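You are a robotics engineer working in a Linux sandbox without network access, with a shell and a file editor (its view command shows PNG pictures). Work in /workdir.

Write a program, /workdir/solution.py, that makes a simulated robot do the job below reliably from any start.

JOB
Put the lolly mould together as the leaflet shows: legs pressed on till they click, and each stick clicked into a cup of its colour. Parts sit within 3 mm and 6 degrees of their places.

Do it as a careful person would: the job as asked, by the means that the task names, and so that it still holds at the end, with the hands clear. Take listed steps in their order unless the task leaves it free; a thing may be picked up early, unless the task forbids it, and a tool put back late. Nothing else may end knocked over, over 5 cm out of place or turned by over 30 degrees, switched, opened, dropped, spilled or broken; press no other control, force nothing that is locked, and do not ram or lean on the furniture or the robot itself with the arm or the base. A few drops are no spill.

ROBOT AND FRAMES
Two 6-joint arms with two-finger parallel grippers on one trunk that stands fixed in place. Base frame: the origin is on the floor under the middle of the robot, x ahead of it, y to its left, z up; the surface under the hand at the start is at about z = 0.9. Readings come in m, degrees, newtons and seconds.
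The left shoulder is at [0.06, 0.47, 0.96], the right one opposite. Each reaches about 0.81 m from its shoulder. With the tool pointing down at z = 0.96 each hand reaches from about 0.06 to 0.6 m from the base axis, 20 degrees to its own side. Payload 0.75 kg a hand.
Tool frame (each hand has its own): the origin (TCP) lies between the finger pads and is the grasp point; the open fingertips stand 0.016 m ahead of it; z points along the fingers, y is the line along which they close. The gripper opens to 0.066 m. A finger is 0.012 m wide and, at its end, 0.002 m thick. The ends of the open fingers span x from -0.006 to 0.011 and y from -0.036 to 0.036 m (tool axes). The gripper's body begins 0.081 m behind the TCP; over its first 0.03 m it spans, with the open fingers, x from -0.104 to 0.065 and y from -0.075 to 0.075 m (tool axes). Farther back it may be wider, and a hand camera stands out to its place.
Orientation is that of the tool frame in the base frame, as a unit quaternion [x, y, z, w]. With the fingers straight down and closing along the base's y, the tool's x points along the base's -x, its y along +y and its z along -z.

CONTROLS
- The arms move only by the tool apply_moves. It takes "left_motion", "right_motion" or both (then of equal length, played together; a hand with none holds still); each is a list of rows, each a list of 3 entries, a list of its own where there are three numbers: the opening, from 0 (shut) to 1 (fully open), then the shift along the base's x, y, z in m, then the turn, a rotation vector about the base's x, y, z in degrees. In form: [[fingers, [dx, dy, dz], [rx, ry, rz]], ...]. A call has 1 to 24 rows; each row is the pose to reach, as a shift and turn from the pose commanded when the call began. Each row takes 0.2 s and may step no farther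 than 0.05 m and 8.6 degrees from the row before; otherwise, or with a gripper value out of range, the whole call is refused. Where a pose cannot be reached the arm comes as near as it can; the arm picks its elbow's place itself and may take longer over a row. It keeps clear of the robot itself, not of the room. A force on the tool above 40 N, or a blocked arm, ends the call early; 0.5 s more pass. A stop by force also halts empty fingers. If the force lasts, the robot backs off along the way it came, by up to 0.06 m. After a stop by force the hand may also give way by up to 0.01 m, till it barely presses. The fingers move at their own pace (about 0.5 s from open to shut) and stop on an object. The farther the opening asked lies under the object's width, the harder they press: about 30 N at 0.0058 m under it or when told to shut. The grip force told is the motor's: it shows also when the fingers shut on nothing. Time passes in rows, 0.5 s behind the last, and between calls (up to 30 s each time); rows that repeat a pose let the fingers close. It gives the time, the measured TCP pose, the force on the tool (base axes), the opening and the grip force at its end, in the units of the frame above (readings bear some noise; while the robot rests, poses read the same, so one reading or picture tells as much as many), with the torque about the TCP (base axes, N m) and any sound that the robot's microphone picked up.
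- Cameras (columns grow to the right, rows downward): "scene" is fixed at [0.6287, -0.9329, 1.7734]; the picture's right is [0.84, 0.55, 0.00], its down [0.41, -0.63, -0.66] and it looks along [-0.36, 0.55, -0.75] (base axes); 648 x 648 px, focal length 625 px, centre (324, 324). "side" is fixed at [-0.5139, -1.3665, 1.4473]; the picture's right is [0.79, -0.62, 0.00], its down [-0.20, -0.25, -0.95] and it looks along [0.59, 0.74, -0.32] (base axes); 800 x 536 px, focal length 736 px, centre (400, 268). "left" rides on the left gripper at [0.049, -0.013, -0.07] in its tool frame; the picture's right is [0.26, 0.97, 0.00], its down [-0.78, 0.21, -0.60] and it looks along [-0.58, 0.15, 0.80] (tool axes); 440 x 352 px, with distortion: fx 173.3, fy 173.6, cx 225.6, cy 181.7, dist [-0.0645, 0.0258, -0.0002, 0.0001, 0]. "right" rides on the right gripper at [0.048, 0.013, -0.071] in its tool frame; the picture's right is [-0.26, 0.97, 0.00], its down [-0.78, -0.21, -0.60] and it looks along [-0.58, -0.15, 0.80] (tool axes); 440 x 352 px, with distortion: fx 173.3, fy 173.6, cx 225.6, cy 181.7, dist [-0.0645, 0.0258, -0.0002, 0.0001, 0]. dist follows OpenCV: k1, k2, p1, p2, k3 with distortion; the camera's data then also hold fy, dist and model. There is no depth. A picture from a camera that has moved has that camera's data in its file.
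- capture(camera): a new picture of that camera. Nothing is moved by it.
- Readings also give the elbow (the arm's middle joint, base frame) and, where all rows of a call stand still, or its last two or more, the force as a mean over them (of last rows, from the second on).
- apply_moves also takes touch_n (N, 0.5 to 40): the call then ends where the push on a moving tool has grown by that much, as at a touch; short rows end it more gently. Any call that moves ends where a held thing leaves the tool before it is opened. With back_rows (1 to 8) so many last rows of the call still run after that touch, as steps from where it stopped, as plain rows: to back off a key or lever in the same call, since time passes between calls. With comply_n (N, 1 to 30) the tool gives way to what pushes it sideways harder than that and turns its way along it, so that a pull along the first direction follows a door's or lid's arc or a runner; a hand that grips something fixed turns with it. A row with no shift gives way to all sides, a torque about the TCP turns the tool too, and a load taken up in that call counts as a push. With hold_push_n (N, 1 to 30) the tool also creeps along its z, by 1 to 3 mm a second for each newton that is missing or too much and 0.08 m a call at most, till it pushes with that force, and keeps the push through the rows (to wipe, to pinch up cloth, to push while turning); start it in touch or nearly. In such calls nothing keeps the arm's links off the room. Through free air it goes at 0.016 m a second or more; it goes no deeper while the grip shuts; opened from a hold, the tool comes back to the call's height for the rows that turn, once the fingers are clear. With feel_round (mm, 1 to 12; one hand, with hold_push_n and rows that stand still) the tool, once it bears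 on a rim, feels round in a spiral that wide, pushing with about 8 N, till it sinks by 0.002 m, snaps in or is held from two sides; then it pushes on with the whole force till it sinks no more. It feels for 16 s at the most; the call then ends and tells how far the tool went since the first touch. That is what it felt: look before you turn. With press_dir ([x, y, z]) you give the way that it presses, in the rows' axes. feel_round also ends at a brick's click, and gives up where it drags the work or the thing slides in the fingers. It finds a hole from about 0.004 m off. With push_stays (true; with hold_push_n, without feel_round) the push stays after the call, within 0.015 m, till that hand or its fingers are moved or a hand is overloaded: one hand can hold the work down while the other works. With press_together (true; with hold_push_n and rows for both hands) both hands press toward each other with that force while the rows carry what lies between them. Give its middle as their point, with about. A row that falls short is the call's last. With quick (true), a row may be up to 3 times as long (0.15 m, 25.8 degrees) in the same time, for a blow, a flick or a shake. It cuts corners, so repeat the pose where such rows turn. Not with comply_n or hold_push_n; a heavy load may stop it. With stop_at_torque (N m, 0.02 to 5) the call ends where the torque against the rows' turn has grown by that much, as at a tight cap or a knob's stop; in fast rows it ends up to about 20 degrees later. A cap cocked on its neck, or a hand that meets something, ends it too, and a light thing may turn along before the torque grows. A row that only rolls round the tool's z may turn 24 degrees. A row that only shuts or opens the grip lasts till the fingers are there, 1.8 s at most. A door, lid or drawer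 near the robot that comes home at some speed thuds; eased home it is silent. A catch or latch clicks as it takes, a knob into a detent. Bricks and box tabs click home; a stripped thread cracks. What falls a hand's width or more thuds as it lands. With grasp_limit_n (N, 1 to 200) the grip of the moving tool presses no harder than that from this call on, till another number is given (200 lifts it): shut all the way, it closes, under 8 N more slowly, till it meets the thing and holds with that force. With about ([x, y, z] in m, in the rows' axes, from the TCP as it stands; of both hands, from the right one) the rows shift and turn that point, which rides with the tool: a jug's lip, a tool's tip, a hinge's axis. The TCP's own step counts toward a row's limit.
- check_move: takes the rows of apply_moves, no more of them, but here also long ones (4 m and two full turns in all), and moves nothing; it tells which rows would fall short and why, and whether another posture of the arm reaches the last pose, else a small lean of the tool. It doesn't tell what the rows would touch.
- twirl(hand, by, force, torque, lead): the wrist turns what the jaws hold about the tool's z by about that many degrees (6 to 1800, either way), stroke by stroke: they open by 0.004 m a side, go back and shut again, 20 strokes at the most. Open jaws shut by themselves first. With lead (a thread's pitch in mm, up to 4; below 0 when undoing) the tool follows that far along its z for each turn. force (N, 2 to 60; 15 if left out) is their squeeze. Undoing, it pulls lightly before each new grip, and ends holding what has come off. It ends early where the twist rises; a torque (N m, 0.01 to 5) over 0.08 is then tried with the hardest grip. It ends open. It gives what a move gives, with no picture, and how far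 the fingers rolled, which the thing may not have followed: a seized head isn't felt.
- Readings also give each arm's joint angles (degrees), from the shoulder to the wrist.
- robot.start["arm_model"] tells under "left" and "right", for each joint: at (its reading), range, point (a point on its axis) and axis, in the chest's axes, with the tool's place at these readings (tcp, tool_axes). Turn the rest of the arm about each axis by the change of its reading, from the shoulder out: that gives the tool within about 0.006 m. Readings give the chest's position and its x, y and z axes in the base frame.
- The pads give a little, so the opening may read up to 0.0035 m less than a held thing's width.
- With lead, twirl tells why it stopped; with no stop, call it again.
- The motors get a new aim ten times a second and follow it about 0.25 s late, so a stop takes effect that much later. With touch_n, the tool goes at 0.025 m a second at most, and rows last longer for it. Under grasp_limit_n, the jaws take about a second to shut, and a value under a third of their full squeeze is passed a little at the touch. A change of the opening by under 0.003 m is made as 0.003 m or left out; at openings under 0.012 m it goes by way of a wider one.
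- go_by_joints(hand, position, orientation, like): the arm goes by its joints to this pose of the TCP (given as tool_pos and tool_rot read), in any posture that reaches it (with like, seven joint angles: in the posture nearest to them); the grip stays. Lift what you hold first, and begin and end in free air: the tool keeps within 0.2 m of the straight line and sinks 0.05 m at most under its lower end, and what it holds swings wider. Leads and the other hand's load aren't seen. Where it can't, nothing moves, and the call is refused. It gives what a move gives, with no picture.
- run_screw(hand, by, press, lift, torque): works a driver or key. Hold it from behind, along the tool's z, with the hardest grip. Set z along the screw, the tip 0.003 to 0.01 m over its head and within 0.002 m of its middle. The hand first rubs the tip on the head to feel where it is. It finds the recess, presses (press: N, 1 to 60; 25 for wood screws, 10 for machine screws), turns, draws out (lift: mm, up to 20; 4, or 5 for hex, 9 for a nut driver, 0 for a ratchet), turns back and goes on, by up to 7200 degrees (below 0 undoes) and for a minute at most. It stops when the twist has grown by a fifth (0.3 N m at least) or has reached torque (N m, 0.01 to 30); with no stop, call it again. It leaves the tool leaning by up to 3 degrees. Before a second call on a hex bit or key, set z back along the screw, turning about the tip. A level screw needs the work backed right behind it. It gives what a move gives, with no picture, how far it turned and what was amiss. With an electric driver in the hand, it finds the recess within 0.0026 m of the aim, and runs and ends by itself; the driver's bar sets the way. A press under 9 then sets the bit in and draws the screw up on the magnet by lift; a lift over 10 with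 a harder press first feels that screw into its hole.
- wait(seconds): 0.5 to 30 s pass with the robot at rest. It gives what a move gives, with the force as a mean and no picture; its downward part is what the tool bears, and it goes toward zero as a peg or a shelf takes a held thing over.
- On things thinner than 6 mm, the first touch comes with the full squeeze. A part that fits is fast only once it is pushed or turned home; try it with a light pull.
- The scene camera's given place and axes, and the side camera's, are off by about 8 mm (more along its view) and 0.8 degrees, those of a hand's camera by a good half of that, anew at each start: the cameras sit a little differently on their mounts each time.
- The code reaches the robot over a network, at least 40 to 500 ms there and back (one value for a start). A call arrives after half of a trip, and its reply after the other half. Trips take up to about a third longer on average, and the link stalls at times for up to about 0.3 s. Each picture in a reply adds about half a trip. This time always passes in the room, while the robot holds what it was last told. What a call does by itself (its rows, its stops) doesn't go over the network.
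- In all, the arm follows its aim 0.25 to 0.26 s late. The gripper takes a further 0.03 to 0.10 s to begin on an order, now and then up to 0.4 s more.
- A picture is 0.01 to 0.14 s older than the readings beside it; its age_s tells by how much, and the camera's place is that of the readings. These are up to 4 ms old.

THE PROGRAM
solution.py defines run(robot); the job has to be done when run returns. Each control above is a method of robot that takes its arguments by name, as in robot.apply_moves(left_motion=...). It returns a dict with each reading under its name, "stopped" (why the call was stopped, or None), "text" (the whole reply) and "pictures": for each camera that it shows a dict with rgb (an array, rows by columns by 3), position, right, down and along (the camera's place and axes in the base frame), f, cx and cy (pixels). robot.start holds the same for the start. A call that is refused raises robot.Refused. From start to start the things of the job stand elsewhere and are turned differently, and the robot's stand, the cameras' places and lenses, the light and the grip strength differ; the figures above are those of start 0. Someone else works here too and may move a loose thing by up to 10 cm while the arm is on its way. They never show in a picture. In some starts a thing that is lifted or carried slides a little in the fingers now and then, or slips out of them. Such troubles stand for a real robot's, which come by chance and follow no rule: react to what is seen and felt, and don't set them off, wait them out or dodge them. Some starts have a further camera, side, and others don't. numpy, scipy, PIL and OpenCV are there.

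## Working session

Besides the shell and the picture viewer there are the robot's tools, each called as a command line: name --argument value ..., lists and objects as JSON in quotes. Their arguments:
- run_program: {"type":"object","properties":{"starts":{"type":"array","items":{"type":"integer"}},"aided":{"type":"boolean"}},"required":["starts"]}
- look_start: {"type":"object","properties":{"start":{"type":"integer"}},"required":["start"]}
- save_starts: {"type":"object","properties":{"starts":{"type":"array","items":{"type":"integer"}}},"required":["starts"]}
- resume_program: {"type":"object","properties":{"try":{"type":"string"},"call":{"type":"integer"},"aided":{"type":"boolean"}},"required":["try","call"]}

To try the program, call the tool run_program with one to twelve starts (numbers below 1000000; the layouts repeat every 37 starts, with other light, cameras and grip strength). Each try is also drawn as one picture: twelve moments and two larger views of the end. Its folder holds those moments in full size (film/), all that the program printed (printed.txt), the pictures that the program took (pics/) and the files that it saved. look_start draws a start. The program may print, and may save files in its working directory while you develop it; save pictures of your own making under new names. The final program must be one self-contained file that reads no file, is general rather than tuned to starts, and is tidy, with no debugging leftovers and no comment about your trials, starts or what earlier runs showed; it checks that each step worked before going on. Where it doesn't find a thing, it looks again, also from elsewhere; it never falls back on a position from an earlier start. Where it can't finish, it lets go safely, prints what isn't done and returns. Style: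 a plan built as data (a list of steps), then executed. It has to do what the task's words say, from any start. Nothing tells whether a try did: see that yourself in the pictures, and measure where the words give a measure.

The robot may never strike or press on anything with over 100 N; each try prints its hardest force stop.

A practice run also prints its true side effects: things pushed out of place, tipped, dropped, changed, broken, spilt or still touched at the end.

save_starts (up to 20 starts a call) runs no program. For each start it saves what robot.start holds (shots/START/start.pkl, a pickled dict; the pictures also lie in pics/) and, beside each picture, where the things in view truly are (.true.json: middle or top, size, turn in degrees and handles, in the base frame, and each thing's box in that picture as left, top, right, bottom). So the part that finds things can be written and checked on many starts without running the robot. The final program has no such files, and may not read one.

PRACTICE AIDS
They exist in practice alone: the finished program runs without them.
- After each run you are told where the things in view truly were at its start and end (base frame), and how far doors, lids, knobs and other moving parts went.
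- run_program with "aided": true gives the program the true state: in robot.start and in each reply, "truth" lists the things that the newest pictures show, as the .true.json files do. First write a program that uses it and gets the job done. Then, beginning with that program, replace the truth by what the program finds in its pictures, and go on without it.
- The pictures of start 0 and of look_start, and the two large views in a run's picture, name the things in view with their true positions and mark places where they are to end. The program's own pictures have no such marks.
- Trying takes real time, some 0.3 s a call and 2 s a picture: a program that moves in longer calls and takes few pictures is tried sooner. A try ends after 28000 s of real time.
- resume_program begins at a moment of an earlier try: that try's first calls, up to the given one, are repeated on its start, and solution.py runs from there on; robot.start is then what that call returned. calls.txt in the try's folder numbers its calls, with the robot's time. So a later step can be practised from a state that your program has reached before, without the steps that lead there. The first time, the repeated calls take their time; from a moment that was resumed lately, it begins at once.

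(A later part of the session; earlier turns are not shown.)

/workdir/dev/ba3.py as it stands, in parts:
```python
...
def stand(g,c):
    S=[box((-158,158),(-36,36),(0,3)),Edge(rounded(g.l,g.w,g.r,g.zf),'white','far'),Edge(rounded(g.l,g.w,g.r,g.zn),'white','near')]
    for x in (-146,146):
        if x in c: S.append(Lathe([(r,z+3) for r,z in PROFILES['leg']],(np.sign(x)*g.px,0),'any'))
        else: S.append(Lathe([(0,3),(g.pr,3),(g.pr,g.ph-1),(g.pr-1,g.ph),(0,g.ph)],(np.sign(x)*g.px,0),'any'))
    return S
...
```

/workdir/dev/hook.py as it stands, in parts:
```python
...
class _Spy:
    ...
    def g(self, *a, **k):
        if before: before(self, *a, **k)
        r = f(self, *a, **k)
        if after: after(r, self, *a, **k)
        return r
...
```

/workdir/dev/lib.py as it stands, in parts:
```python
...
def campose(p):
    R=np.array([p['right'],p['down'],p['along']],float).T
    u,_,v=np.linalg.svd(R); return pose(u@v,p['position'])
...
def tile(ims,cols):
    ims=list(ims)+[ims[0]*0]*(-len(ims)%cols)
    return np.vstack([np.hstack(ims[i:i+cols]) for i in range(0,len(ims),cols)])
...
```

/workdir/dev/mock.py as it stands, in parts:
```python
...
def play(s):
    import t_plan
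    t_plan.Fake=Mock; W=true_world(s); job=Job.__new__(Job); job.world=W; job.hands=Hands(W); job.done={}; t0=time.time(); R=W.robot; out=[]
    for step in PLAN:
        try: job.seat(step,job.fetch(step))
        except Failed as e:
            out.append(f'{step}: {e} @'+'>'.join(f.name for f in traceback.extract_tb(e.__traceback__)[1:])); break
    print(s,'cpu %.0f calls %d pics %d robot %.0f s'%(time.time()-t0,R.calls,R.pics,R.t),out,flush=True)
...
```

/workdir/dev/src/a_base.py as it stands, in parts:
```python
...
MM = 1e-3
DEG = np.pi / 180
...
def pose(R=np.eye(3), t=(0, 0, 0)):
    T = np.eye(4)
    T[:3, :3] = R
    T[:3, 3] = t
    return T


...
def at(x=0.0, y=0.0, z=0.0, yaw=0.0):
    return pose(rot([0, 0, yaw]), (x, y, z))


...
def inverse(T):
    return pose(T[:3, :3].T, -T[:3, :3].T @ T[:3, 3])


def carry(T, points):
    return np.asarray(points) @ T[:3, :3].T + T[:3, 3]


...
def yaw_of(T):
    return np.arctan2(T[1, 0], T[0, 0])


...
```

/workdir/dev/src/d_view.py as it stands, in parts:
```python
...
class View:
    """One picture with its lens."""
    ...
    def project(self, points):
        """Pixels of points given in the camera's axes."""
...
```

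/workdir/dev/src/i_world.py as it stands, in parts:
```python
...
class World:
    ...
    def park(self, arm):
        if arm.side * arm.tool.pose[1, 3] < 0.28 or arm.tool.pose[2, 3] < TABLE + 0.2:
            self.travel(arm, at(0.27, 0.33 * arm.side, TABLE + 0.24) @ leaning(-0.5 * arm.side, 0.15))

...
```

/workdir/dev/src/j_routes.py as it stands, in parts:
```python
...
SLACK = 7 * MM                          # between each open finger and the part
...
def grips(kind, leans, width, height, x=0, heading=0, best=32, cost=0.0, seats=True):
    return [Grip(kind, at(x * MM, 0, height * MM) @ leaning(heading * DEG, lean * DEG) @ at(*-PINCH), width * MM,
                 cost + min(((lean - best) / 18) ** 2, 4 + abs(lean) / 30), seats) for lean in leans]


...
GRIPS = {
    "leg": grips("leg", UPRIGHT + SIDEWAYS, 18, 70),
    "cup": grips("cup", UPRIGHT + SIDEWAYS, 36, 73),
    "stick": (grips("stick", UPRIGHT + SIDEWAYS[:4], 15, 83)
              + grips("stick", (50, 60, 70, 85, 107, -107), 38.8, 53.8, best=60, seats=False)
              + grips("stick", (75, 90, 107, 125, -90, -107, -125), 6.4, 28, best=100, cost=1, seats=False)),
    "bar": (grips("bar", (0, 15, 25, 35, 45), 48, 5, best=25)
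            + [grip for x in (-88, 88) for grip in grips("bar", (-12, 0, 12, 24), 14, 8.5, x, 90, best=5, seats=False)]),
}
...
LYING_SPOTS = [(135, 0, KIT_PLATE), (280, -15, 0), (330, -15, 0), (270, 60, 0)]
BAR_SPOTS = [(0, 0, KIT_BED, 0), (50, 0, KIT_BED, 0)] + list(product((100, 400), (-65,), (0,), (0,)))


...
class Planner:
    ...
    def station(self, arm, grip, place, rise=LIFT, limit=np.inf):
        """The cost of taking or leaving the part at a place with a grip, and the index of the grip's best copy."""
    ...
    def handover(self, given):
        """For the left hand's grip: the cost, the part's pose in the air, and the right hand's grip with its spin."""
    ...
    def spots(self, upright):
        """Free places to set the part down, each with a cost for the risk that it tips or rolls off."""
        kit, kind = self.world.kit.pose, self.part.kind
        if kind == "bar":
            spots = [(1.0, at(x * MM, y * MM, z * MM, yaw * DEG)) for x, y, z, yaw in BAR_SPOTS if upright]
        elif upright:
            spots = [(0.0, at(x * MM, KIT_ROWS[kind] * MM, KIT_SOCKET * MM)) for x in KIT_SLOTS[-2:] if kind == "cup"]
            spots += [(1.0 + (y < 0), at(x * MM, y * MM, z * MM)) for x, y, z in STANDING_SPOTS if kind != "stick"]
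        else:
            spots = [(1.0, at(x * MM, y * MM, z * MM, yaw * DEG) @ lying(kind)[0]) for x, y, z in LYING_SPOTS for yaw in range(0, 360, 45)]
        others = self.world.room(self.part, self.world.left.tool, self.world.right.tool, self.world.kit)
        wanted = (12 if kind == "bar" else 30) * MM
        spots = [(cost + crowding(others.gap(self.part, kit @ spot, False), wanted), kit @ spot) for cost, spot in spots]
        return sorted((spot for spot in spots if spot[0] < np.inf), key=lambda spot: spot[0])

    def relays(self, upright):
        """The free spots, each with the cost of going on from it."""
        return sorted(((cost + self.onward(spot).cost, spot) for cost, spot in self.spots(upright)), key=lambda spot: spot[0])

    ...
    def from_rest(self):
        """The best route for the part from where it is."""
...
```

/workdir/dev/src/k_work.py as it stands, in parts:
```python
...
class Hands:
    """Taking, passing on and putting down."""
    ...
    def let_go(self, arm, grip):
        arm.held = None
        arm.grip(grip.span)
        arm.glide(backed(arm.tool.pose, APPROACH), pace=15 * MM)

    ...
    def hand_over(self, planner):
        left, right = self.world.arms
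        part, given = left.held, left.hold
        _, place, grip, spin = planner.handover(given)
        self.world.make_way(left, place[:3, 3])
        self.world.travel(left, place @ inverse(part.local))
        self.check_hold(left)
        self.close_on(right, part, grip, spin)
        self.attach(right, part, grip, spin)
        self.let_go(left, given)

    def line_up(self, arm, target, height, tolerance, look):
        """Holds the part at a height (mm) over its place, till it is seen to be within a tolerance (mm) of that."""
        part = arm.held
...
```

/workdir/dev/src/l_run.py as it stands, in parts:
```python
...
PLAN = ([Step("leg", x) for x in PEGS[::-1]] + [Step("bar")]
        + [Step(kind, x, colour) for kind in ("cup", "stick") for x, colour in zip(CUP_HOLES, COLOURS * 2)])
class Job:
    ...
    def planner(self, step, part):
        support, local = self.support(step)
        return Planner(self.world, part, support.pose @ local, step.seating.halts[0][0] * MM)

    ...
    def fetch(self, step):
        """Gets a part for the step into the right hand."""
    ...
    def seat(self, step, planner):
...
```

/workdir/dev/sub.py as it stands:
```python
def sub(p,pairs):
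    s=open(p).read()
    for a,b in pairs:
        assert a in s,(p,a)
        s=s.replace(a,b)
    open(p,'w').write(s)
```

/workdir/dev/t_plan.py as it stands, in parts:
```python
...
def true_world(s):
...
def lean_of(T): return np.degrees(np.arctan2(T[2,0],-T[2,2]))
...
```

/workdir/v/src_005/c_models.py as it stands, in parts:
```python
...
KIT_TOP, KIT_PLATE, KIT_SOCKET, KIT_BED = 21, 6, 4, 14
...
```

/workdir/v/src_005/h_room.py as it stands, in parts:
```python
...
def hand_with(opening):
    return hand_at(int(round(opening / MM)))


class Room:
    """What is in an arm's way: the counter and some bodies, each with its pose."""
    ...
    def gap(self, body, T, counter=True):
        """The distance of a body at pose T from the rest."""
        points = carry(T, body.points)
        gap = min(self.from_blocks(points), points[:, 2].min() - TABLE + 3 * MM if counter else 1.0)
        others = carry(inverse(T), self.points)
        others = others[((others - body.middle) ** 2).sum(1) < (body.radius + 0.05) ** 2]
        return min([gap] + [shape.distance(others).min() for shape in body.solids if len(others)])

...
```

```bash
cd /workdir/dev; cat src/l_*.py; cat hook.py; cat t_plan.py; cat build.py
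```

```text
# ---------------------------------------------------------------- the job

class Seating:
    """How a kind of part is fitted (mm): what bears it and the seat's height on that; the heights over the seat
    at which it is lined up, with tolerances; how far it is then lowered, and how low it gets only when it is in."""

    def __init__(self, on, z, halts, end, inside, clicks):
        self.on, self.z, self.halts, self.end, self.inside, self.clicks = on, z, halts, end, inside, clicks


SEATINGS = {
    "leg": Seating("stand", STAND_FLOOR, [(36, 8), (19, 1.1)], end=7, inside=10.5, clicks=True),
    "bar": Seating("stand", STAND_FLOOR + SHOULDER, [(36, 8), (21, 1.1)], end=0, inside=5, clicks=False),
    "cup": Seating("bar", BAR_TOP - COLLAR, [(75, 3.5), (25, 2.5)], end=2, inside=9, clicks=False),
    "stick": Seating("cup", CUP_TOP - DISC, [(64, 6), (13, 1.2)], end=4, inside=12, clicks=True),
}
PUSHES = (24, 27, 34)       # N
# Where to aim (mm beside the seat, in the part's axes) when a part does not go in.
AIMS = [(0, 0), (0, 0), (-1.8, 0), (1.8, 0), (0, 1.8), (0, -1.8), (-3.5, 0), (3.5, 0)]
ATTEMPTS = 8


class Step:
    """One part to fit: its kind, its place along the stand (mm, toward the robot's right) and its colour."""

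    def __init__(self, kind, x=0, colour=None):
        self.kind, self.x, self.colour, self.seating = kind, x, colour, SEATINGS[kind]

    def __str__(self):
        return " ".join(filter(None, [self.colour, self.kind, f"at {self.x} mm"]))


PLAN = ([Step("leg", x) for x in PEGS[::-1]] + [Step("bar")]
        + [Step(kind, x, colour) for kind in ("cup", "stick") for x, colour in zip(CUP_HOLES, COLOURS * 2)])


class Job:
    def __init__(self, robot):
        self.world = World(robot)
        self.hands = Hands(self.world)
        self.done = {}      # the fitted part for each (kind, x)

    def ready(self, step):
        """Whether what bears the step's part is in place."""
        needs = {"leg": [], "bar": [("leg", x) for x in PEGS], "cup": [("bar", 0)], "stick": [("cup", step.x)]}
        return all(need in self.done for need in needs[step.kind])

    def support(self, step):
        """What bears a step's part, and the seat's pose on it."""
        seating = step.seating
        if seating.on == "cup":
            return self.done["cup", step.x], at(z=seating.z * MM)
        return getattr(self.world, seating.on), at(step.x * MM, 0, seating.z * MM)

    def planner(self, step, part):
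        support, local = self.support(step)
        return Planner(self.world, part, support.pose @ local, step.seating.halts[0][0] * MM)

    def holder(self):
        return next((arm for arm in self.world.arms[::-1] if arm.held), None)

    def choose(self, step):
        """A planner and a route for the part that is in a hand, or else for a loose one that suits the step."""
        world, arm = self.world, self.holder()
        loose = [part for part in world.parts if part not in world.seated and (part.kind, part.colour) == (step.kind, step.colour)]
        if not any(part.known for part in loose):
            world.find(loose[0], world.kit.pose[:3, 3])
        for part in [arm.held] if arm else sorted((part for part in loose if part.known), key=lambda part: part.pose[1, 3]):
            planner = self.planner(step, part)
            route = planner.from_hand(arm) if arm else planner.from_rest()
            if route.cost < np.inf:
                return planner, route
        if not arm:
            world.lost.update({part: part.pose[:3, 3] for part in loose if part.known})
            for part in loose:
                part.known = False
        raise Failed(f"no {step.kind} could be taken")

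    def fetch(self, step):
        """Gets a part for the step into the right hand."""
        planner, route = self.choose(step)
        for _ in range(4):
            if not self.holder():
                self.hands.take(route.arm, planner.part, route.grip, route.spin)
            if route.then == "hand over":
                self.hands.hand_over(planner)
            if route.then != "set down":
                return planner
            self.hands.set_down(route.arm, route.spot)
            route = planner.from_rest()
            if route.cost == np.inf:
                break
        raise Failed(f"the {planner.part} could not be brought to the right hand")

    def observe(self, support):
        """Looks at the held part and at what is to bear it. The bar hides that from its own hand, so the other one looks."""
        world, part = self.world, self.world.right.held
        view = self.hands.check_hold(world.right, support)
        if part is world.bar:
            view = world.look(world.left, *world.seated, part)
        if not view.fits[part] and view.fits[part].count > 24:
            raise Failed(f"the {part} is not seen in the fingers")
        if not any(view.fits.get(body) for body in [world.stand, *world.seated]):
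            if world.bar not in world.seated:
                world.lose(world.stand)
            raise Failed("the stand is not where it was")

    def push_home(self, step, target):
        """Lowers the lined-up part, and presses it if it has to click. Tells whether it is home."""
        world, arm, seating = self.world, self.world.right, step.seating
        part, clicks = arm.held, arm.clicks
        arm.glide(carrying(arm, target(), seating.end), pace=5 * MM, free=False)
        part.loosen(spread([0.3, 3, 0.3], [1, 0.2, 1]), PINCH)
        if part is world.bar:
            world.stand.loosen(spread([0, 0, 0.3], [1, 1, 0]))
            self.observe(world.stand)
        inside = part.off(target())[1] < seating.inside * MM
        if inside and seating.clicks:
            for newtons in PUSHES:
                if arm.clicks == clicks:
                    arm.press(newtons)
            arm.press(0)
        world.stand.loosen(spread([0, 0, 0.8], [2.5, 2.5, 0]) / (1 if seating.on == "stand" else 2))
        return arm.clicks > clicks if seating.clicks else inside

    def seat(self, step, planner):
        world, hands, arm, seating = self.world, self.hands, self.world.right, step.seating
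        part, grip = arm.held, arm.hold
        support, local = self.support(step)
        _, i = planner.station(arm, grip, support.pose @ local, planner.rise)
        if i is None:
            raise Failed(f"the {part} cannot be fitted with this grip")
        local = local @ grip.spins[i]
        world.make_way(arm, support.pose[:3, 3])
        world.travel(arm, carrying(arm, support.pose @ local, seating.halts[0][0] + 3))
        if part is world.bar:
            place = world.viewpoint(world.left, carry(world.stand.pose, [-0.09, 0, 0.07]), 0.22, slant=45 * DEG)
            if place is not None:
                world.travel(world.left, place)
        for number, aim in enumerate(AIMS):
            def target():
                return support.pose @ local @ at(*np.multiply(aim, MM))
            for index, (height, tolerance) in enumerate(seating.halts):
                if index:
                    arm.glide(carrying(arm, target(), height), pace=9 * MM)
                if index or not number:
                    hands.line_up(arm, target, height, tolerance, lambda: self.observe(support))
            if self.push_home(step, target):
                break
        else:
            arm.glide(carrying(arm, support.pose @ local, seating.halts[0][0]))
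            arm.hold = Grip(part.kind, grip.tool, grip.width, seats=part is world.bar)
            raise Failed(f"the {part} does not go in")
        part.put(support, local, spread(1.5, 1.5))
        hands.let_go(arm, grip)
        if not seating.clicks:
            self.verify(part, support, local)
        part.put(support, local, spread(0.1, 0.3) if part is world.bar else spread(0.5, [0.5, 0.5, 0.3]))
        world.seated.add(part)
        self.done[step.kind, step.x] = part

    def verify(self, part, support, local):
        """Sees that a part which does not click has stayed in its place, if need be from farther off too."""
        world, arm = self.world, self.world.right
        for distance in (None, 0.18, 0.26):
            if distance:
                world.inspect(arm, carry(part.pose, part.middle), distance)
            if world.look(arm, part).fits[part]:
                beside, above, tilt = part.off(support.pose @ local)
                if beside < 4.5 * MM and abs(above) < 3.5 * MM and tilt < 5 * DEG:
                    return
        world.lose(part)
        raise Failed(f"the {part} does not sit in its place")

    def perform(self, step):
        for _ in range(ATTEMPTS):
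            try:
                self.world.survey()
                self.seat(step, self.fetch(step))
                return
            except Failed as trouble:
                print(f"{step}: {trouble}")
            with suppress(Failed):
                self.hands.sort_out()
        for _ in range(3):
            with suppress(Failed):
                self.put_away(step)

    def put_away(self, step):
        """Sets down what is still in a hand."""
        arm = self.holder()
        if arm:
            planner = self.planner(step, arm.held)
            route = planner.set_down(arm, {arm.hold: 0}, planner.spots(True) + planner.spots(False))
            if route.cost < np.inf:
                return self.hands.set_down(arm, route.spot)
            part = arm.held
            drop = carry(part.pose, part.points)[:, 2].min() - self.world.ground(part.pose[:3, 3])
            with suppress(Failed):
                arm.glide(self.hands.above_ground(arm, raised(arm.tool.pose, -drop)), pace=5 * MM, free=False)
            self.world.lose(part)
            self.hands.let_go(arm, arm.hold)


def run(robot):
    job = Job(robot)
    for step in PLAN:
        if job.ready(step):
            job.perform(step)
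    for arm in job.world.arms:
        with suppress(Failed):
            job.world.park(arm)
    undone = [str(step) for step in PLAN if (step.kind, step.x) not in job.done]
    print("Not done: " + ", ".join(undone) if undone else "The mould is put together.")


# ================================================================ development hook
import pickle as _pk, time as _tm, traceback as _tb, base64 as _b64, zlib as _zl
np.set_printoptions(precision=1, suppress=True, linewidth=200)
_LOG = []; _NOW = [0.0, 0]; _JOB = []; _T0 = _tm.time()
def _say(*a):
    print('%4d %5.0f' % (_NOW[1], _NOW[0]), *a, file=_OUT); _OUT.flush()
class _Spy:
    def __init__(s, robot):
        s.r = robot; s.start = robot.start; s.Refused = robot.Refused
        _LOG.append(dict(kind='start', reply=dict(robot.start)))
    def __getattr__(s, name):
        def call(**kw):
            t = _tm.time(); rep = getattr(s.r, name)(**kw); _NOW[1] += 1; _NOW[0] = rep.get('time_s', _NOW[0])
            _LOG.append(dict(kind=name, kw=kw, reply=dict(rep), real=_tm.time() - t, n=_NOW[1]))
            extra = [l for l in rep['text'].split('\n') if l and not l.startswith(('time_s', 'left', 'right', 'chest'))]
            if name != 'capture' and (rep['stopped'] or extra): _say('   REPLY', rep['stopped'], extra)
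            return rep
        return call
def _bodies(w): return [w.left.tool, w.right.tool, w.left.camera, w.right.camera, w.kit, w.leaflet, w.stand] + w.parts
def _state(job):
    w = job.world; B = _bodies(w); ix = lambda b: None if b is None else B.index(b)
    return dict(mean=w.estimate.mean.copy(), cov=w.estimate.cov.copy(), bodies=[(ix(b.parent), b.anchor.copy(), b.known) for b in B],
                arms=[(None, a.lead.copy(), a.opening, a.backdrop is None, ix(a.held), (a.held.kind, a.hold.tool, a.hold.width, a.hold.seats) if a.held else None, a.gap) for a in w.arms],
                seated=[ix(p) for p in w.seated], steps=[ix(job.done.get((s.kind, s.x))) for s in PLAN], lost={ix(b): p for b, p in w.lost.items()}, n=_NOW[1], t=_NOW[0])
def _restore(job, st):
    w = job.world; B = _bodies(w); g = lambda i: None if i is None else B[i]
    w.estimate.restore((st['mean'], st['cov']))
    for b, (p, a, k) in zip(B, st['bodies']): b.parent, b.anchor, b.known = g(p), a, k
    for a, (play, lead, opening, looks, held, hold, gap) in zip(w.arms, st['arms']):
        a.lead, a.opening, a.held = lead, opening, g(held); a.backdrop = None
        a.hold = None if not a.held else GRIPS[a.held.kind][hold] if isinstance(hold, int) else Grip(*hold[:3], seats=hold[3])
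        a.gap = gap; a.tool.reshape(hand_shapes(gap)); a.tool.gains = a.tool.gains_at(a.tool.anchor); a.angles = a.chain.solve(a.tool.anchor)[0]
    w.seated = {B[i] for i in st['seated']}
    job.done = {(s.kind, s.x): B[i] for s, i in zip(PLAN, st['steps']) if i is not None}; w.lost = {B[i]: p for i, p in st.get('lost', {}).items()}
    _NOW[:] = st['t'], st['n']
def _wrap(cls, name, before=None, after=None):
    f = getattr(cls, name)
    def g(self, *a, **k):
        if before: before(self, *a, **k)
        r = f(self, *a, **k)
        if after: after(r, self, *a, **k)
        return r
    setattr(cls, name, g)
def _mark(tag):
    _LOG.append(dict(kind='state', tag=tag, state=_state(_JOB[0])))
def _watched(view, self, arm, *parts):
    _mark('watch ' + arm.hand); e = inverse(arm.tool.anchor) @ arm.tool.pose
    held = ''
    if arm.held:
        d = arm.held.local @ arm.hold.tool; held = ' held %s %s' % (rotvec(d) / DEG, (carry(d, PINCH) - PINCH) / MM)
    _say('   watch', arm.hand[0], ' '.join('%s %.2f/%d/%.1f%s' % (b.kind, f.score, f.count, f.surprise, '' if f else '!') for b, f in view.fits.items() if f.count > 5), 'err', rotvec(e) / DEG, e[:3, 3] / MM, held)
def _install():
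    _wrap(Job, '__init__', after=lambda r, self, robot: _JOB.append(self))
    _wrap(Job, 'fetch', lambda self, step: (_mark('fetch'), _say('FETCH', step, 'real %.0f' % (_tm.time() - _T0))))
    _wrap(Job, 'seat', lambda self, step, planner: (_mark('seat'), _say('SEAT', step)))
    _wrap(Hands, 'take', lambda self, arm, part, grip, spin: _say(' take', arm.hand, part, 'lean %.0f' % -np.degrees(np.arctan2(grip.tool[2, 0], -grip.tool[2, 2])), 'w %.0f' % (grip.width / MM), part.pose[:3, 3] / MM))
    _wrap(Hands, 'hand_over', lambda self, *a: (_mark('hand over'), _say(' hand over')))
    _wrap(Hands, 'set_down', lambda self, arm, spot: (_mark('set down'), _say(' set down', spot[:3, 3] / MM)))
    _wrap(World, 'look', after=_watched)
    _wrap(Failed, '__init__', lambda self, why: _say('!! FAILED', why))
    _wrap(Job, 'push_home', after=lambda r, self, step, target: (_mark('pushed'), _say('  PUSHED', step.kind, r)))
    _wrap(Arm, 'grip', after=lambda r, self, o: _say('   grip', self.hand[0], 'gap %.1f' % (self.gap / MM), 'F', self.force))
    _wrap(Arm, 'press', after=lambda r, self, *a, **k: _say('   press', a, 'F', self.force, 'pos', self.tool.anchor[:3, 3] / MM))
    _wrap(Arm, 'glide', after=lambda r, self, *a, **k: _say('   glide', self.hand[0], 'miss', (self.tool.pose[:3, 3] - a[-1][:3, 3]) / MM, rotvec(self.tool.pose @ inverse(a[-1])) / DEG, 'F', self.force))
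    _wrap(Body, 'off', after=lambda r, self, place: _say('   off %.1f up %.1f tilt %.1f' % (r[0] / MM, r[1] / MM, r[2] / DEG), (self.pose[:3, 3] - place[:3, 3]) / MM))
    _wrap(World, 'inspect', lambda self, arm, point, *a: _say(' inspect', arm.hand, point / MM))
    _wrap(World, 'scan', after=lambda r, self, *a, **k: (_mark('scan ' + a[1].hand), _say('   missing', [str(p) for p in self.parts if not p.known])))
    _wrap(World, 'search', after=lambda r, self, view, arm, body, *a: _say('   search', body, r, body.pose[:3, 3] / MM if r else ''))
_real_run = run
def run(robot):
    global _OUT
    _OUT = open('trace.txt', 'w')
    _install()
    try:
        spy = _Spy(robot)
        if _RESUME:
            st, start = _pk.loads(_zl.decompress(_b64.b64decode(_RESUME)))
            spy.start = start; _LOG[0] = dict(kind='start', reply=start, resume=st)
            _wrap(Job, '__init__', after=lambda r, self, robot: _restore(self, st))
            _perform = Job.perform; Job.perform = lambda self, step: (step.kind, step.x) in self.done or _perform(self, step)
        (_EXPERIMENT or _real_run)(spy)
    except BaseException:
        _say(_tb.format_exc()); print(_tb.format_exc()[-600:])
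    finally:
        _say('END real %.0f' % (_tm.time() - _T0)); print('calls', _NOW[1], 'robot s', _NOW[0], 'real s %.0f' % (_tm.time() - _T0))
        _pk.dump(_LOG, open('log.pkl', 'wb'))
_EXPERIMENT = None
_RESUME = None
from lib import *
from t_world import CUPC,STC
import sys
class Fake:
    class Refused(Exception): pass
    def __init__(s,d): s.start=d
def things(s):
    th={}
    for f in glob.glob(f'/workdir/shots/{s}/pics/*.true.json'):
        j=json.load(open(f))
        for t in (j if isinstance(j,list) else j['things']): th[(t['name'],tuple(t['centre']))]=t
    return list(th.values())
def lying_pose(t):
    # truth yaw of a lying stick: heading of its own x axis; both senses are tried by the caller
    T=at(yaw=(t['yaw']+LY)*DEG)@lying('stick')[0]; c=carry(T,[0,0,.0475]); return shifted(T,np.r_[np.array(t['centre'][:2])-c[:2],TABLE])
LY=0
def true_world(s):
    d=pickle.load(open(f'/workdir/shots/{s}/start.pkl','rb')); W=World(Fake(d)); th=things(s); z=spread(0,0)
    bar=[truth_pose(t)[1] for t in th if t['name']=='holder bar'][0]; K=at(*bar[:2,3],TABLE,yaw_of(bar))
    W.kit.put(None,K,z); W.leaflet.put(W.kit,np.eye(4),z); W.bar.put(W.kit,at(z=.014),z)
    loose=[]
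    def new(k,c): return next(p for p in W.parts if not p.known and p.kind==k and (c=='?' or p.colour==c))
    for t in th:
        k,T=truth_pose(t)
        if k=='stand': W.stand.put(None,at(*T[:2,3],TABLE,(yaw_of(T)%np.pi)-np.pi),z)
        elif k=='leg': new(k,None).put(None,T,z)
        elif k in('cup','stick'):
            if T is None: loose.append((k,lying_pose(t))); continue
            x,y,_=(inverse(K)@T)[:3,3]/MM; sl=min(KIT_SLOTS,key=lambda v:abs(v-x))
            if abs(sl-x)<4 and abs(y-KIT_ROWS[k])<4: new(k,(CUPC if k=='cup' else STC)[sl]).put(None,T,z)
            else: loose.append((k,T))
    for k,T in loose: new(k,'?').put(None,T,z)
    return W
def seats():
    b=STAND_FLOOR+SHOULDER; c=b+BAR_TOP-COLLAR; order=list(zip(CUP_HOLES,COLOURS*2))
    return ([('leg',None,at(x*MM,0,STAND_FLOOR*MM),.022) for x in PEGS[::-1]]+[('bar',None,at(z=b*MM),.025)]
      +[('cup',col,at(x*MM,0,c*MM+.003),.073) for x,col in order]+[('stick',col,at(x*MM,0,(c+CUP_TOP-DISC)*MM),.064) for x,col in order])
def lean_of(T): return np.degrees(np.arctan2(T[2,0],-T[2,2]))
if __name__=='__main__':
  for s in map(int,sys.argv[1:]):
    W=true_world(s); out=[]; t0=time.time()
    for kind,col,local,rise in seats():
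        cands=[p for p in W.parts if (p.kind,p.colour)==(kind,col) and p not in W.seated]
        p=min(cands,key=lambda p:p.pose[1,3]); t=time.time()
        pl=Planner(W,p,W.stand.pose@local,rise); r=pl.from_rest()
        ly='~' if abs(p.pose[2,2])<.5 else ''
        out.append('%s%s:%s%s %.0f %s'%(kind[0],ly,{'seat':'D','hand over':'H','set down':'S',None:'NONE'}[r.then],r.arm.hand[0] if r.arm else '',r.cost,'%.0f'%-lean_of(r.grip.tool) if r.arm else 'seatgrips %d'%len(pl.seat_costs)))
        p.put(W.stand,shifted(local,-UP*.003*(kind=='cup')),spread(0,0)); W.seated.add(p)
    print(s,'%.0fs'%(time.time()-t0),' | '.join(out),flush=True)
"build.py [final] | [exp=FILE] [resume=RUN:CALL]"
import sys,glob,pickle,zlib,base64,os
d=os.path.dirname(os.path.abspath(__file__))
src=''.join(open(f).read() for f in sorted(glob.glob(d+'/src/*.py')))
args=dict((a.split('=')+[''])[:2] for a in sys.argv[1:])
if 'final' not in args:
    src+=open(d+'/hook.py').read()
    if 'exp' in args: src+='\n'+open(args['exp']).read()+'\n_EXPERIMENT = experiment\n'
    if 'resume' in args:
        run,n=args['resume'].split(':'); L=pickle.load(open(glob.glob(f'/workdir/runs/{run}*/log.pkl')[0],'rb'))
        st=[e['state'] for e in L if e['kind']=='state' and e['state']['n']==int(n)][-1]
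        start=dict(L[0]['reply']); start['pictures']={c:{k:v for k,v in p.items() if k!='rgb'} for c,p in start['pictures'].items()}
        src+='\n_RESUME = %r\n'%base64.b64encode(zlib.compress(pickle.dumps((st,start)))).decode()
open('/workdir/solution.py','w').write(src); compile(src,'s','exec'); print(len(src.split('\n')),'lines')
```

```bash
cd /workdir/dev; cat lib.py; sed -i 's/R=W.robot;/R=W.left.robot;/' mock.py; (timeout 500 python3 mock.py 0 32 > /tmp/m1.txt 2>&1 &); timeout 500 python3 mock.py 5 23 2>&1 | tail -20; sleep 5; cat /tmp/m1.txt | tail -20
```

```text
import glob,pickle,json,os,time
_here=os.path.dirname(os.path.abspath(__file__))
for _f in sorted(glob.glob(_here+'/src/*.py')): exec(compile(open(_f).read(),_f,'exec'))
np.set_printoptions(precision=3, suppress=True, linewidth=200)
def campose(p):
    R=np.array([p['right'],p['down'],p['along']],float).T
    u,_,v=np.linalg.svd(R); return pose(u@v,p['position'])
def toolpose(st,h): return pose(Rotation.from_quat(st[h+'_tool_rot']).as_matrix(),st[h+'_tool_pos'])
def draw(view,camera,bodies,others=None,s=2,rgb=None):
    im=cv2.resize(np.ascontiguousarray((view.image if rgb is None else rgb)[...,::-1]).astype(np.uint8),None,fx=s,fy=s,interpolation=cv2.INTER_CUBIC)
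    for b in bodies:
        o=Outline(view,camera,b,others or bodies)
        if o.count==0: continue
        off,cl,amid=view.find_edges(o.pixels,o.normals,o.looks,2)
        for p,f,c,a in zip(o.pixels,off,cl,amid):
            col=(0,200,0) if c>.25 and abs(f)<1 else (255,0,0) if a else (0,0,255)
            cv2.circle(im,tuple(np.rint(((p+.5)*s-.5)*8).astype(int)),6,col,-1,cv2.LINE_AA,3)
    return im
def tile(ims,cols):
    ims=list(ims)+[ims[0]*0]*(-len(ims)%cols)
    return np.vstack([np.hstack(ims[i:i+cols]) for i in range(0,len(ims),cols)])
def truth_pose(t):
    kind={'mould stand':'stand','holder bar':'bar','lolly cup':'cup','lolly stick':'stick','stand leg':'leg'}.get(t['name'])
    if kind is None: return None,None
    R=rot([0,0,t['yaw']*DEG])
    if kind=='stick' and t['tilt']>30: R=None
    c=np.array(t['centre'],float)
    if R is None: return kind,None
    h={'stand':17,'bar':10,'cup':78,'stick':95,'leg':98}[kind]
    return kind,pose(R,c-UP*h*MM/2)
def colour_of(view,campose_,T,h):
    px=view.project(carry(inverse(campose_),carry(T,np.array([[0,0,z] for z in np.linspace(.03,h,6)]))))
    return px
5 cpu 37 calls 250 pics 76 robot 563 s []
23 cpu 5 calls 43 pics 11 robot 93 s ['bar at 0 mm: no free way for the right arm @seat>travel>free_path']
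0 cpu 30 calls 228 pics 72 robot 503 s []
32 cpu 3 calls 32 pics 8 robot 66 s ['bar at 0 mm: no bar could be taken @fetch>choose']
```

```bash
cd /workdir/dev; cat > /tmp/d1.py <<'E'
import sys; sys.path.insert(0,'/workdir/dev')
from mock import *
import t_plan
t_plan.Fake=Mock
s=int(sys.argv[1]); W=true_world(s); job=Job.__new__(Job); job.world=W; job.hands=Hands(W); job.done={}
print('kit',W.kit.pose[:3,3],yaw_of(W.kit.pose)/DEG,'stand',W.stand.pose[:3,3],yaw_of(W.stand.pose)/DEG)
for step in PLAN[:2]: job.seat(step,job.fetch(step))
step=PLAN[2]; pl=job.planner(step,W.bar)
print({round(-lean_of(g.tool)):round(c,1) for g,c in pl.seat_costs.items()})
for arm in W.arms:
    print(arm.hand,[(round(-lean_of(g.tool)),g.width,round(pl.station(arm,g,W.bar.pose)[0],1)) for g in GRIPS['bar']])
print([round(pl.handover(g)[0],1) for g in GRIPS['bar'] if not g.seats])
print('spots',[(round(c,1),s[:3,3].round(3)) for c,s in pl.spots(True)]); print('relays',[(round(c,1),s[:3,3].round(3)) for c,s in pl.relays(True)])
r=pl.from_rest(); print(vars(r))
if r.cost<np.inf:
    p=job.fetch(step); print(W.right.tool.pose, W.left.tool.pose)
    try: job.seat(step,p)
    except Failed as e: print(e); print(W.right.tool.pose, W.left.tool.pose)
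E
python3 /tmp/d1.py 32; python3 /tmp/d1.py 23
```

```text
kit [0.456 0.27  0.9  ] -90.0 stand [ 0.536 -0.145  0.9  ] -88.0
{25: np.float64(2.8), 35: np.float64(0.9)}
left [(0, 0.048, inf), (15, 0.048, inf), (25, 0.048, inf), (35, 0.048, inf), (45, 0.048, inf), (-12, 0.014, np.float64(3.3)), (0, 0.014, np.float64(3.1)), (12, 0.014, np.float64(4.0)), (24, 0.014, np.float64(4.7)), (-12, 0.014, np.float64(3.4)), (0, 0.014, np.float64(3.1)), (12, 0.014, np.float64(4.1)), (24, 0.014, np.float64(4.9))]
right [(0, 0.048, inf), (15, 0.048, inf), (25, 0.048, inf), (35, 0.048, inf), (45, 0.048, inf), (-12, 0.014, inf), (0, 0.014, inf), (12, 0.014, inf), (24, 0.014, inf), (-12, 0.014, inf), (0, 0.014, inf), (12, 0.014, inf), (24, 0.014, inf)]
[inf, inf, inf, inf, inf, inf, inf, inf]
spots [(1.0, array([0.456, 0.27 , 0.914])), (1.0, array([0.456, 0.22 , 0.914])), (1.0, array([0.391, 0.17 , 0.9  ]))]
relays [(inf, array([0.456, 0.27 , 0.914])), (inf, array([0.456, 0.22 , 0.914])), (inf, array([0.391, 0.17 , 0.9  ]))]
{'cost': inf, 'arm': None, 'grip': None, 'spin': None, 'then': None, 'spot': None}
kit [0.406 0.17  0.9  ] -90.0 stand [ 0.444 -0.307  0.9  ] -95.0
{0: np.float64(2.2), 15: np.float64(0.7), 25: np.float64(0.6), 35: np.float64(1.2), 45: np.float64(3.9)}
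left [(0, 0.048, inf), (15, 0.048, inf), (25, 0.048, inf), (35, 0.048, inf), (45, 0.048, inf), (-12, 0.014, np.float64(3.4)), (0, 0.014, np.float64(3.1)), (12, 0.014, np.float64(4.2)), (24, 0.014, inf), (-12, 0.014, inf), (0, 0.014, np.float64(3.2)), (12, 0.014, np.float64(4.2)), (24, 0.014, np.float64(5.0))]
right [(0, 0.048, inf), (15, 0.048, inf), (25, 0.048, inf), (35, 0.048, inf), (45, 0.048, inf), (-12, 0.014, inf), (0, 0.014, inf), (12, 0.014, inf), (24, 0.014, inf), (-12, 0.014, inf), (0, 0.014, inf), (12, 0.014, inf), (24, 0.014, inf)]
[inf, inf, np.float64(9.4), np.float64(8.5), np.float64(10.2), np.float64(15.4), inf, inf]
spots [(1.0, array([0.406, 0.17 , 0.914])), (1.0, array([0.406, 0.12 , 0.914])), (1.0, array([ 0.341, -0.23 ,  0.9  ]))]
relays [(np.float64(6.7), array([ 0.341, -0.23 ,  0.9  ])), (np.float64(18.8), array([0.406, 0.17 , 0.914])), (np.float64(18.8), array([0.406, 0.12 , 0.914]))]
{'cost': np.float64(17.75316195653433), 'arm': <lib.Arm object at 0x7f3328fc86e0>, 'grip': <lib.Grip object at 0x7f3328f432d0>, 'spin': array([[1., 0., 0., 0.],
       [0., 1., 0., 0.],
       [0., 0., 1., 0.],
       [0., 0., 0., 1.]]), 'then': 'hand over', 'spot': None}
[[-0.183 -0.966  0.183  0.435]
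 [-0.683  0.259  0.683  0.067]
 [-0.707  0.    -0.707  1.063]
 [ 0.     0.     0.     1.   ]] [[-0.945  0.259  0.201  0.451]
 [ 0.253  0.966 -0.054  0.157]
 [-0.208 -0.    -0.978  1.111]
 [ 0.     0.     0.     1.   ]]
no free way for the right arm
[[-0.183 -0.966  0.183  0.435]
 [-0.683  0.259  0.683  0.067]
 [-0.707  0.    -0.707  1.063]
 [ 0.     0.     0.     1.   ]] [[-0.945  0.259  0.201  0.451]
 [ 0.253  0.966 -0.054  0.157]
 [-0.208 -0.    -0.978  1.111]
 [ 0.     0.     0.     1.   ]]
```

```bash
cd /workdir/dev; cat > /tmp/d2.py <<'E'
import sys; sys.path.insert(0,'/workdir/dev')
from mock import *
import t_plan
t_plan.Fake=Mock
s=int(sys.argv[1]); W=true_world(s); job=Job.__new__(Job); job.world=W; job.hands=Hands(W); job.done={}
for step in PLAN[:2]: job.seat(step,job.fetch(step))
step=PLAN[2]; pl=job.planner(step,W.bar)
for given in [g for g in GRIPS['bar'] if not g.seats]:
    giver = Room([(hand_with(given.width + SLACK), given.tool)])
    print(given.tool[:3,3].round(3),[(round(-lean_of(g.tool)),round(giver.gap(hand_with(g.span),sp@g.tool,False)/MM)) for g in GRIPS['bar'] if g.seats for sp in g.spins])
E
python3 /tmp/d2.py 32; grep -n "table\|counter" /workdir/shots/32/pics/000_scene.true.json | head -3; python3 - <<'E'
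import sys; sys.path.insert(0,'/workdir/dev')
from t_plan import *
for s in range(37):
    W=true_world(s); print(s,W.kit.pose[:2,3].round(3),round(yaw_of(W.kit.pose)/DEG),W.stand.pose[:2,3].round(3),round(yaw_of(W.stand.pose)/DEG),end=' | ' if s%2==0 else '\n')
E
```

```text
[-0.088  0.005  0.016] [(0, -18), (0, -30), (15, -37), (15, -28), (25, -26), (25, -19), (35, -34), (35, -7), (45, -37), (45, 8)]
[-0.088  0.004  0.016] [(0, -13), (0, -23), (15, -21), (15, -22), (25, -24), (25, -17), (35, -24), (35, -5), (45, -28), (45, 9)]
[-0.088  0.002  0.017] [(0, -20), (0, -33), (15, -37), (15, -28), (25, -35), (25, -20), (35, -35), (35, -8), (45, -38), (45, 7)]
[-0.088 -0.     0.017] [(0, -20), (0, -21), (15, -25), (15, -18), (25, -28), (25, -11), (35, -37), (35, -5), (45, -32), (45, 8)]
[0.088 0.005 0.016] [(0, -30), (0, -18), (15, -28), (15, -37), (25, -19), (25, -26), (35, -7), (35, -34), (45, 8), (45, -37)]
[0.088 0.004 0.016] [(0, -23), (0, -13), (15, -22), (15, -21), (25, -17), (25, -25), (35, -5), (35, -25), (45, 9), (45, -28)]
[0.088 0.002 0.017] [(0, -33), (0, -20), (15, -28), (15, -37), (25, -20), (25, -35), (35, -8), (35, -35), (45, 7), (45, -38)]
[ 0.088 -0.     0.017] [(0, -21), (0, -20), (15, -18), (15, -25), (25, -11), (25, -28), (35, -5), (35, -37), (45, 8), (45, -32)]
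0 [0.297 0.175] -88 [ 0.38  -0.247] -87 | 1 [0.393 0.178] -88 [ 0.47 -0.24] -90
2 [0.406 0.17 ] -90 [ 0.483 -0.225] -90 | 3 [0.293 0.231] -92 [ 0.351 -0.213] -98
4 [0.306 0.17 ] -90 [ 0.374 -0.23 ] -89 | 5 [0.356 0.27 ] -90 [ 0.416 -0.168] -90
6 [0.342 0.071] -87 [ 0.427 -0.324] -94 | 7 [0.28  0.233] -90 [ 0.363 -0.198] -93
8 [0.344 0.233] -90 [ 0.423 -0.196] -86 | 9 [0.29  0.227] -91 [ 0.362 -0.175] -89
10 [0.291 0.177] -88 [ 0.377 -0.241] -91 | 11 [0.406 0.12 ] -90 [ 0.476 -0.287] -90
12 [0.406 0.17 ] -90 [ 0.442 -0.275] -78 | 13 [0.356 0.17 ] -90 [ 0.42 -0.24] -90
14 [0.391 0.231] -88 [ 0.465 -0.175] -93 | 15 [0.306 0.22 ] -90 [ 0.373 -0.18 ] -90
16 [0.356 0.17 ] -90 [ 0.42 -0.24] -90 | 17 [0.341 0.232] -92 [ 0.425 -0.178] -93
18 [0.281 0.134] -90 [ 0.386 -0.312] -88 | 19 [0.286 0.222] -89 [ 0.337 -0.213] -89
20 [0.306 0.12 ] -90 [ 0.39  -0.297] -91 | 21 [0.333 0.189] -90 [ 0.431 -0.22 ] -88
22 [0.356 0.12 ] -90 [ 0.398 -0.279] -84 | 23 [0.406 0.17 ] -90 [ 0.444 -0.307] -95
24 [0.406 0.12 ] -90 [ 0.47 -0.29] -90 | 25 [0.284 0.073] -88 [ 0.37 -0.34] -90
26 [0.306 0.17 ] -90 [ 0.365 -0.222] -93 | 27 [0.306 0.22 ] -90 [ 0.381 -0.207] -87
28 [0.297 0.181] -88 [ 0.382 -0.24 ] -93 | 29 [0.356 0.12 ] -90 [ 0.394 -0.332] -106
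30 [0.298 0.226] -89 [ 0.305 -0.172] -87 | 31 [0.287 0.14 ] -91 [ 0.377 -0.332] -90
32 [0.456 0.27 ] -90 [ 0.536 -0.145] -88 | 33 [0.293 0.128] -93 [ 0.371 -0.291] -89
34 [0.356 0.22 ] -90 [ 0.419 -0.191] -94 | 35 [0.306 0.12 ] -90 [ 0.366 -0.286] -92
36 [0.301 0.229] -90 [ 0.279 -0.224] -89 | 
```

```bash
cd /workdir/dev; cat > /tmp/d3.py <<'E'
import sys; sys.path.insert(0,'/workdir/dev')
from t_plan import *
ims=[]
for s in (32,23,0,25):
    W=true_world(s); d=W.left.robot.start; p=d['pictures']['scene']; v=View(p); C=campose(p)
    im=cv2.resize(np.ascontiguousarray(p['rgb'][...,::-1]),None,fx=2,fy=2)
    for y,col in ((-65,(0,255,0)),(-100,(0,0,255)),(-130,(255,0,0))):
        P=carry(W.kit.pose,[[x*MM,y*MM,0] for x in range(-300,700,20)])
        for q in v.project(carry(inverse(C),P)): cv2.circle(im,tuple(np.int32(q*2)),2,col,-1)
    c=np.int32(v.project(carry(inverse(C),carry(W.kit.pose,[.2,0,0])))*2); x0=max(c[0]-350,0); y0=max(c[1]-300,0)
    ims.append(cv2.resize(im[y0:y0+600,x0:x0+700],(700,600)))
cv2.imwrite('/workdir/v/a.png',tile(ims,2))
E
python3 /tmp/d3.py
```

```text
(no output)
```

View /workdir/v/a.png

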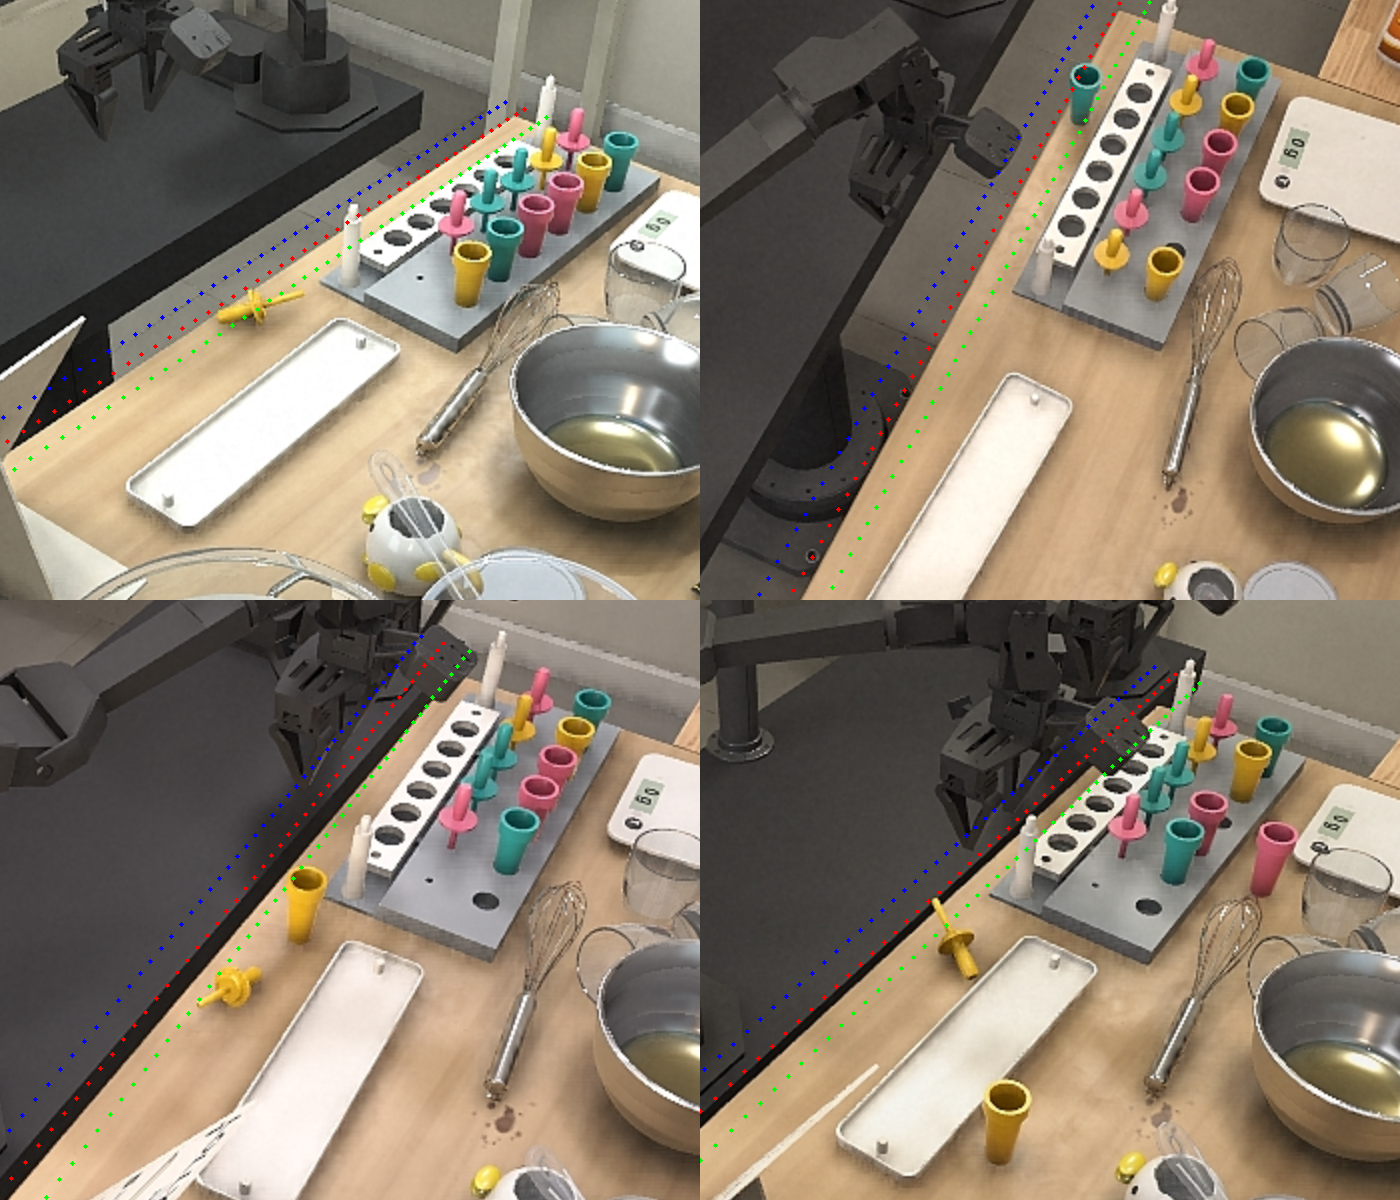

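```bash
cd /workdir/dev; python3 - <<'E'
from sub import sub
sub('src/j_routes.py',[('''    "bar": (grips("bar", (0, 15, 25, 35, 45), 48, 5, best=25)
''','''    "bar": (grips("bar", (0, 15, 25, 35, 45), 48, 5, best=25) + grips("bar", (25, 32, 40), 48, 5, x=-30, best=25, cost=2)
'''),
('''BAR_SPOTS = [(0, 0, KIT_BED, 0), (50, 0, KIT_BED, 0)] + list(product((100, 400), (-65,), (0,), (0,)))
''','''BAR_SPOTS = [(0, 0, KIT_BED), (50, 0, KIT_BED), (400, -40, 0)]
'''),
('''[(1.0, at(x * MM, y * MM, z * MM, yaw * DEG)) for x, y, z, yaw in BAR_SPOTS if upright]''','''[(1.0, at(x * MM, y * MM, z * MM)) for x, y, z in BAR_SPOTS if upright]''')])
sub('src/k_work.py',[('''        self.let_go(left, given)

''','''        self.let_go(left, given)
        self.world.park(left)

''')])
E
python3 /tmp/d2.py 32 | head -4; python3 /tmp/d1.py 32 | head -9; python3 /tmp/d1.py 23 | head -9
```

```text
[-0.088  0.005  0.016] [(0, -18), (0, -30), (15, -37), (15, -28), (25, -26), (25, -19), (35, -34), (35, -7), (45, -37), (45, 8), (25, -30), (25, -6), (32, -38), (32, 5), (40, -37), (40, 15)]
[-0.088  0.004  0.016] [(0, -13), (0, -23), (15, -21), (15, -22), (25, -24), (25, -17), (35, -24), (35, -5), (45, -28), (45, 9), (25, -25), (25, -5), (32, -24), (32, 5), (40, -35), (40, 18)]
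[-0.088  0.002  0.017] [(0, -20), (0, -33), (15, -37), (15, -28), (25, -35), (25, -20), (35, -35), (35, -8), (45, -38), (45, 7), (25, -33), (25, -8), (32, -35), (32, 4), (40, -37), (40, 13)]
[-0.088 -0.     0.017] [(0, -20), (0, -21), (15, -25), (15, -18), (25, -28), (25, -11), (35, -37), (35, -5), (45, -32), (45, 8), (25, -28), (25, -5), (32, -29), (32, 5), (40, -32), (40, 15)]
kit [0.456 0.27  0.9  ] -90.0 stand [ 0.536 -0.145  0.9  ] -88.0
{25: np.float64(2.6), 35: np.float64(0.9), 32: np.float64(2.7)}
left [(0, 0.048, inf), (15, 0.048, inf), (25, 0.048, inf), (35, 0.048, inf), (45, 0.048, inf), (25, 0.048, inf), (32, 0.048, inf), (40, 0.048, inf), (-12, 0.014, np.float64(3.3)), (0, 0.014, np.float64(3.1)), (12, 0.014, np.float64(4.0)), (24, 0.014, np.float64(4.7)), (-12, 0.014, np.float64(3.4)), (0, 0.014, np.float64(3.1)), (12, 0.014, np.float64(4.1)), (24, 0.014, np.float64(4.9))]
right [(0, 0.048, inf), (15, 0.048, inf), (25, 0.048, inf), (35, 0.048, inf), (45, 0.048, inf), (25, 0.048, inf), (32, 0.048, inf), (40, 0.048, inf), (-12, 0.014, inf), (0, 0.014, inf), (12, 0.014, inf), (24, 0.014, inf), (-12, 0.014, inf), (0, 0.014, inf), (12, 0.014, inf), (24, 0.014, inf)]
[inf, inf, inf, np.float64(12.1), np.float64(16.5), inf, inf, inf]
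spots [(1.0, array([0.456, 0.27 , 0.914])), (1.0, array([0.456, 0.22 , 0.914]))]
relays [(np.float64(18.4), array([0.456, 0.22 , 0.914])), (np.float64(22.9), array([0.456, 0.27 , 0.914]))]
{'cost': np.float64(21.93945009117203), 'arm': <lib.Arm object at 0x7f416abcc6e0>, 'grip': <lib.Grip object at 0x7f416ab434d0>, 'spin': array([[1., 0., 0., 0.],
       [0., 1., 0., 0.],
kit [0.406 0.17  0.9  ] -90.0 stand [ 0.444 -0.307  0.9  ] -95.0
{0: np.float64(2.2), 15: np.float64(0.7), 25: np.float64(2.6), 35: np.float64(1.2), 45: np.float64(3.9), 32: np.float64(3.8), 40: np.float64(6.0)}
left [(0, 0.048, inf), (15, 0.048, inf), (25, 0.048, inf), (35, 0.048, inf), (45, 0.048, inf), (25, 0.048, inf), (32, 0.048, inf), (40, 0.048, inf), (-12, 0.014, np.float64(3.4)), (0, 0.014, np.float64(3.1)), (12, 0.014, np.float64(4.2)), (24, 0.014, inf), (-12, 0.014, inf), (0, 0.014, np.float64(3.2)), (12, 0.014, np.float64(4.2)), (24, 0.014, np.float64(5.0))]
right [(0, 0.048, inf), (15, 0.048, inf), (25, 0.048, inf), (35, 0.048, inf), (45, 0.048, inf), (25, 0.048, inf), (32, 0.048, inf), (40, 0.048, inf), (-12, 0.014, inf), (0, 0.014, inf), (12, 0.014, inf), (24, 0.014, inf), (-12, 0.014, inf), (0, 0.014, inf), (12, 0.014, inf), (24, 0.014, inf)]
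[inf, np.float64(11.8), np.float64(8.8), np.float64(8.2), np.float64(9.6), np.float64(12.8), inf, inf]
spots [(1.0, array([0.406, 0.17 , 0.914])), (1.0, array([0.406, 0.12 , 0.914])), (np.float64(4.5), array([ 0.366, -0.23 ,  0.9  ]))]
relays [(np.float64(10.2), array([ 0.366, -0.23 ,  0.9  ])), (np.float64(17.0), array([0.406, 0.12 , 0.914])), (np.float64(18.1), array([0.406, 0.17 , 0.914]))]
{'cost': np.float64(17.126067790392796), 'arm': <lib.Arm object at 0x7f548b4d86e0>, 'grip': <lib.Grip object at 0x7f548b447450>, 'spin': array([[1., 0., 0., 0.],
       [0., 1., 0., 0.],
```

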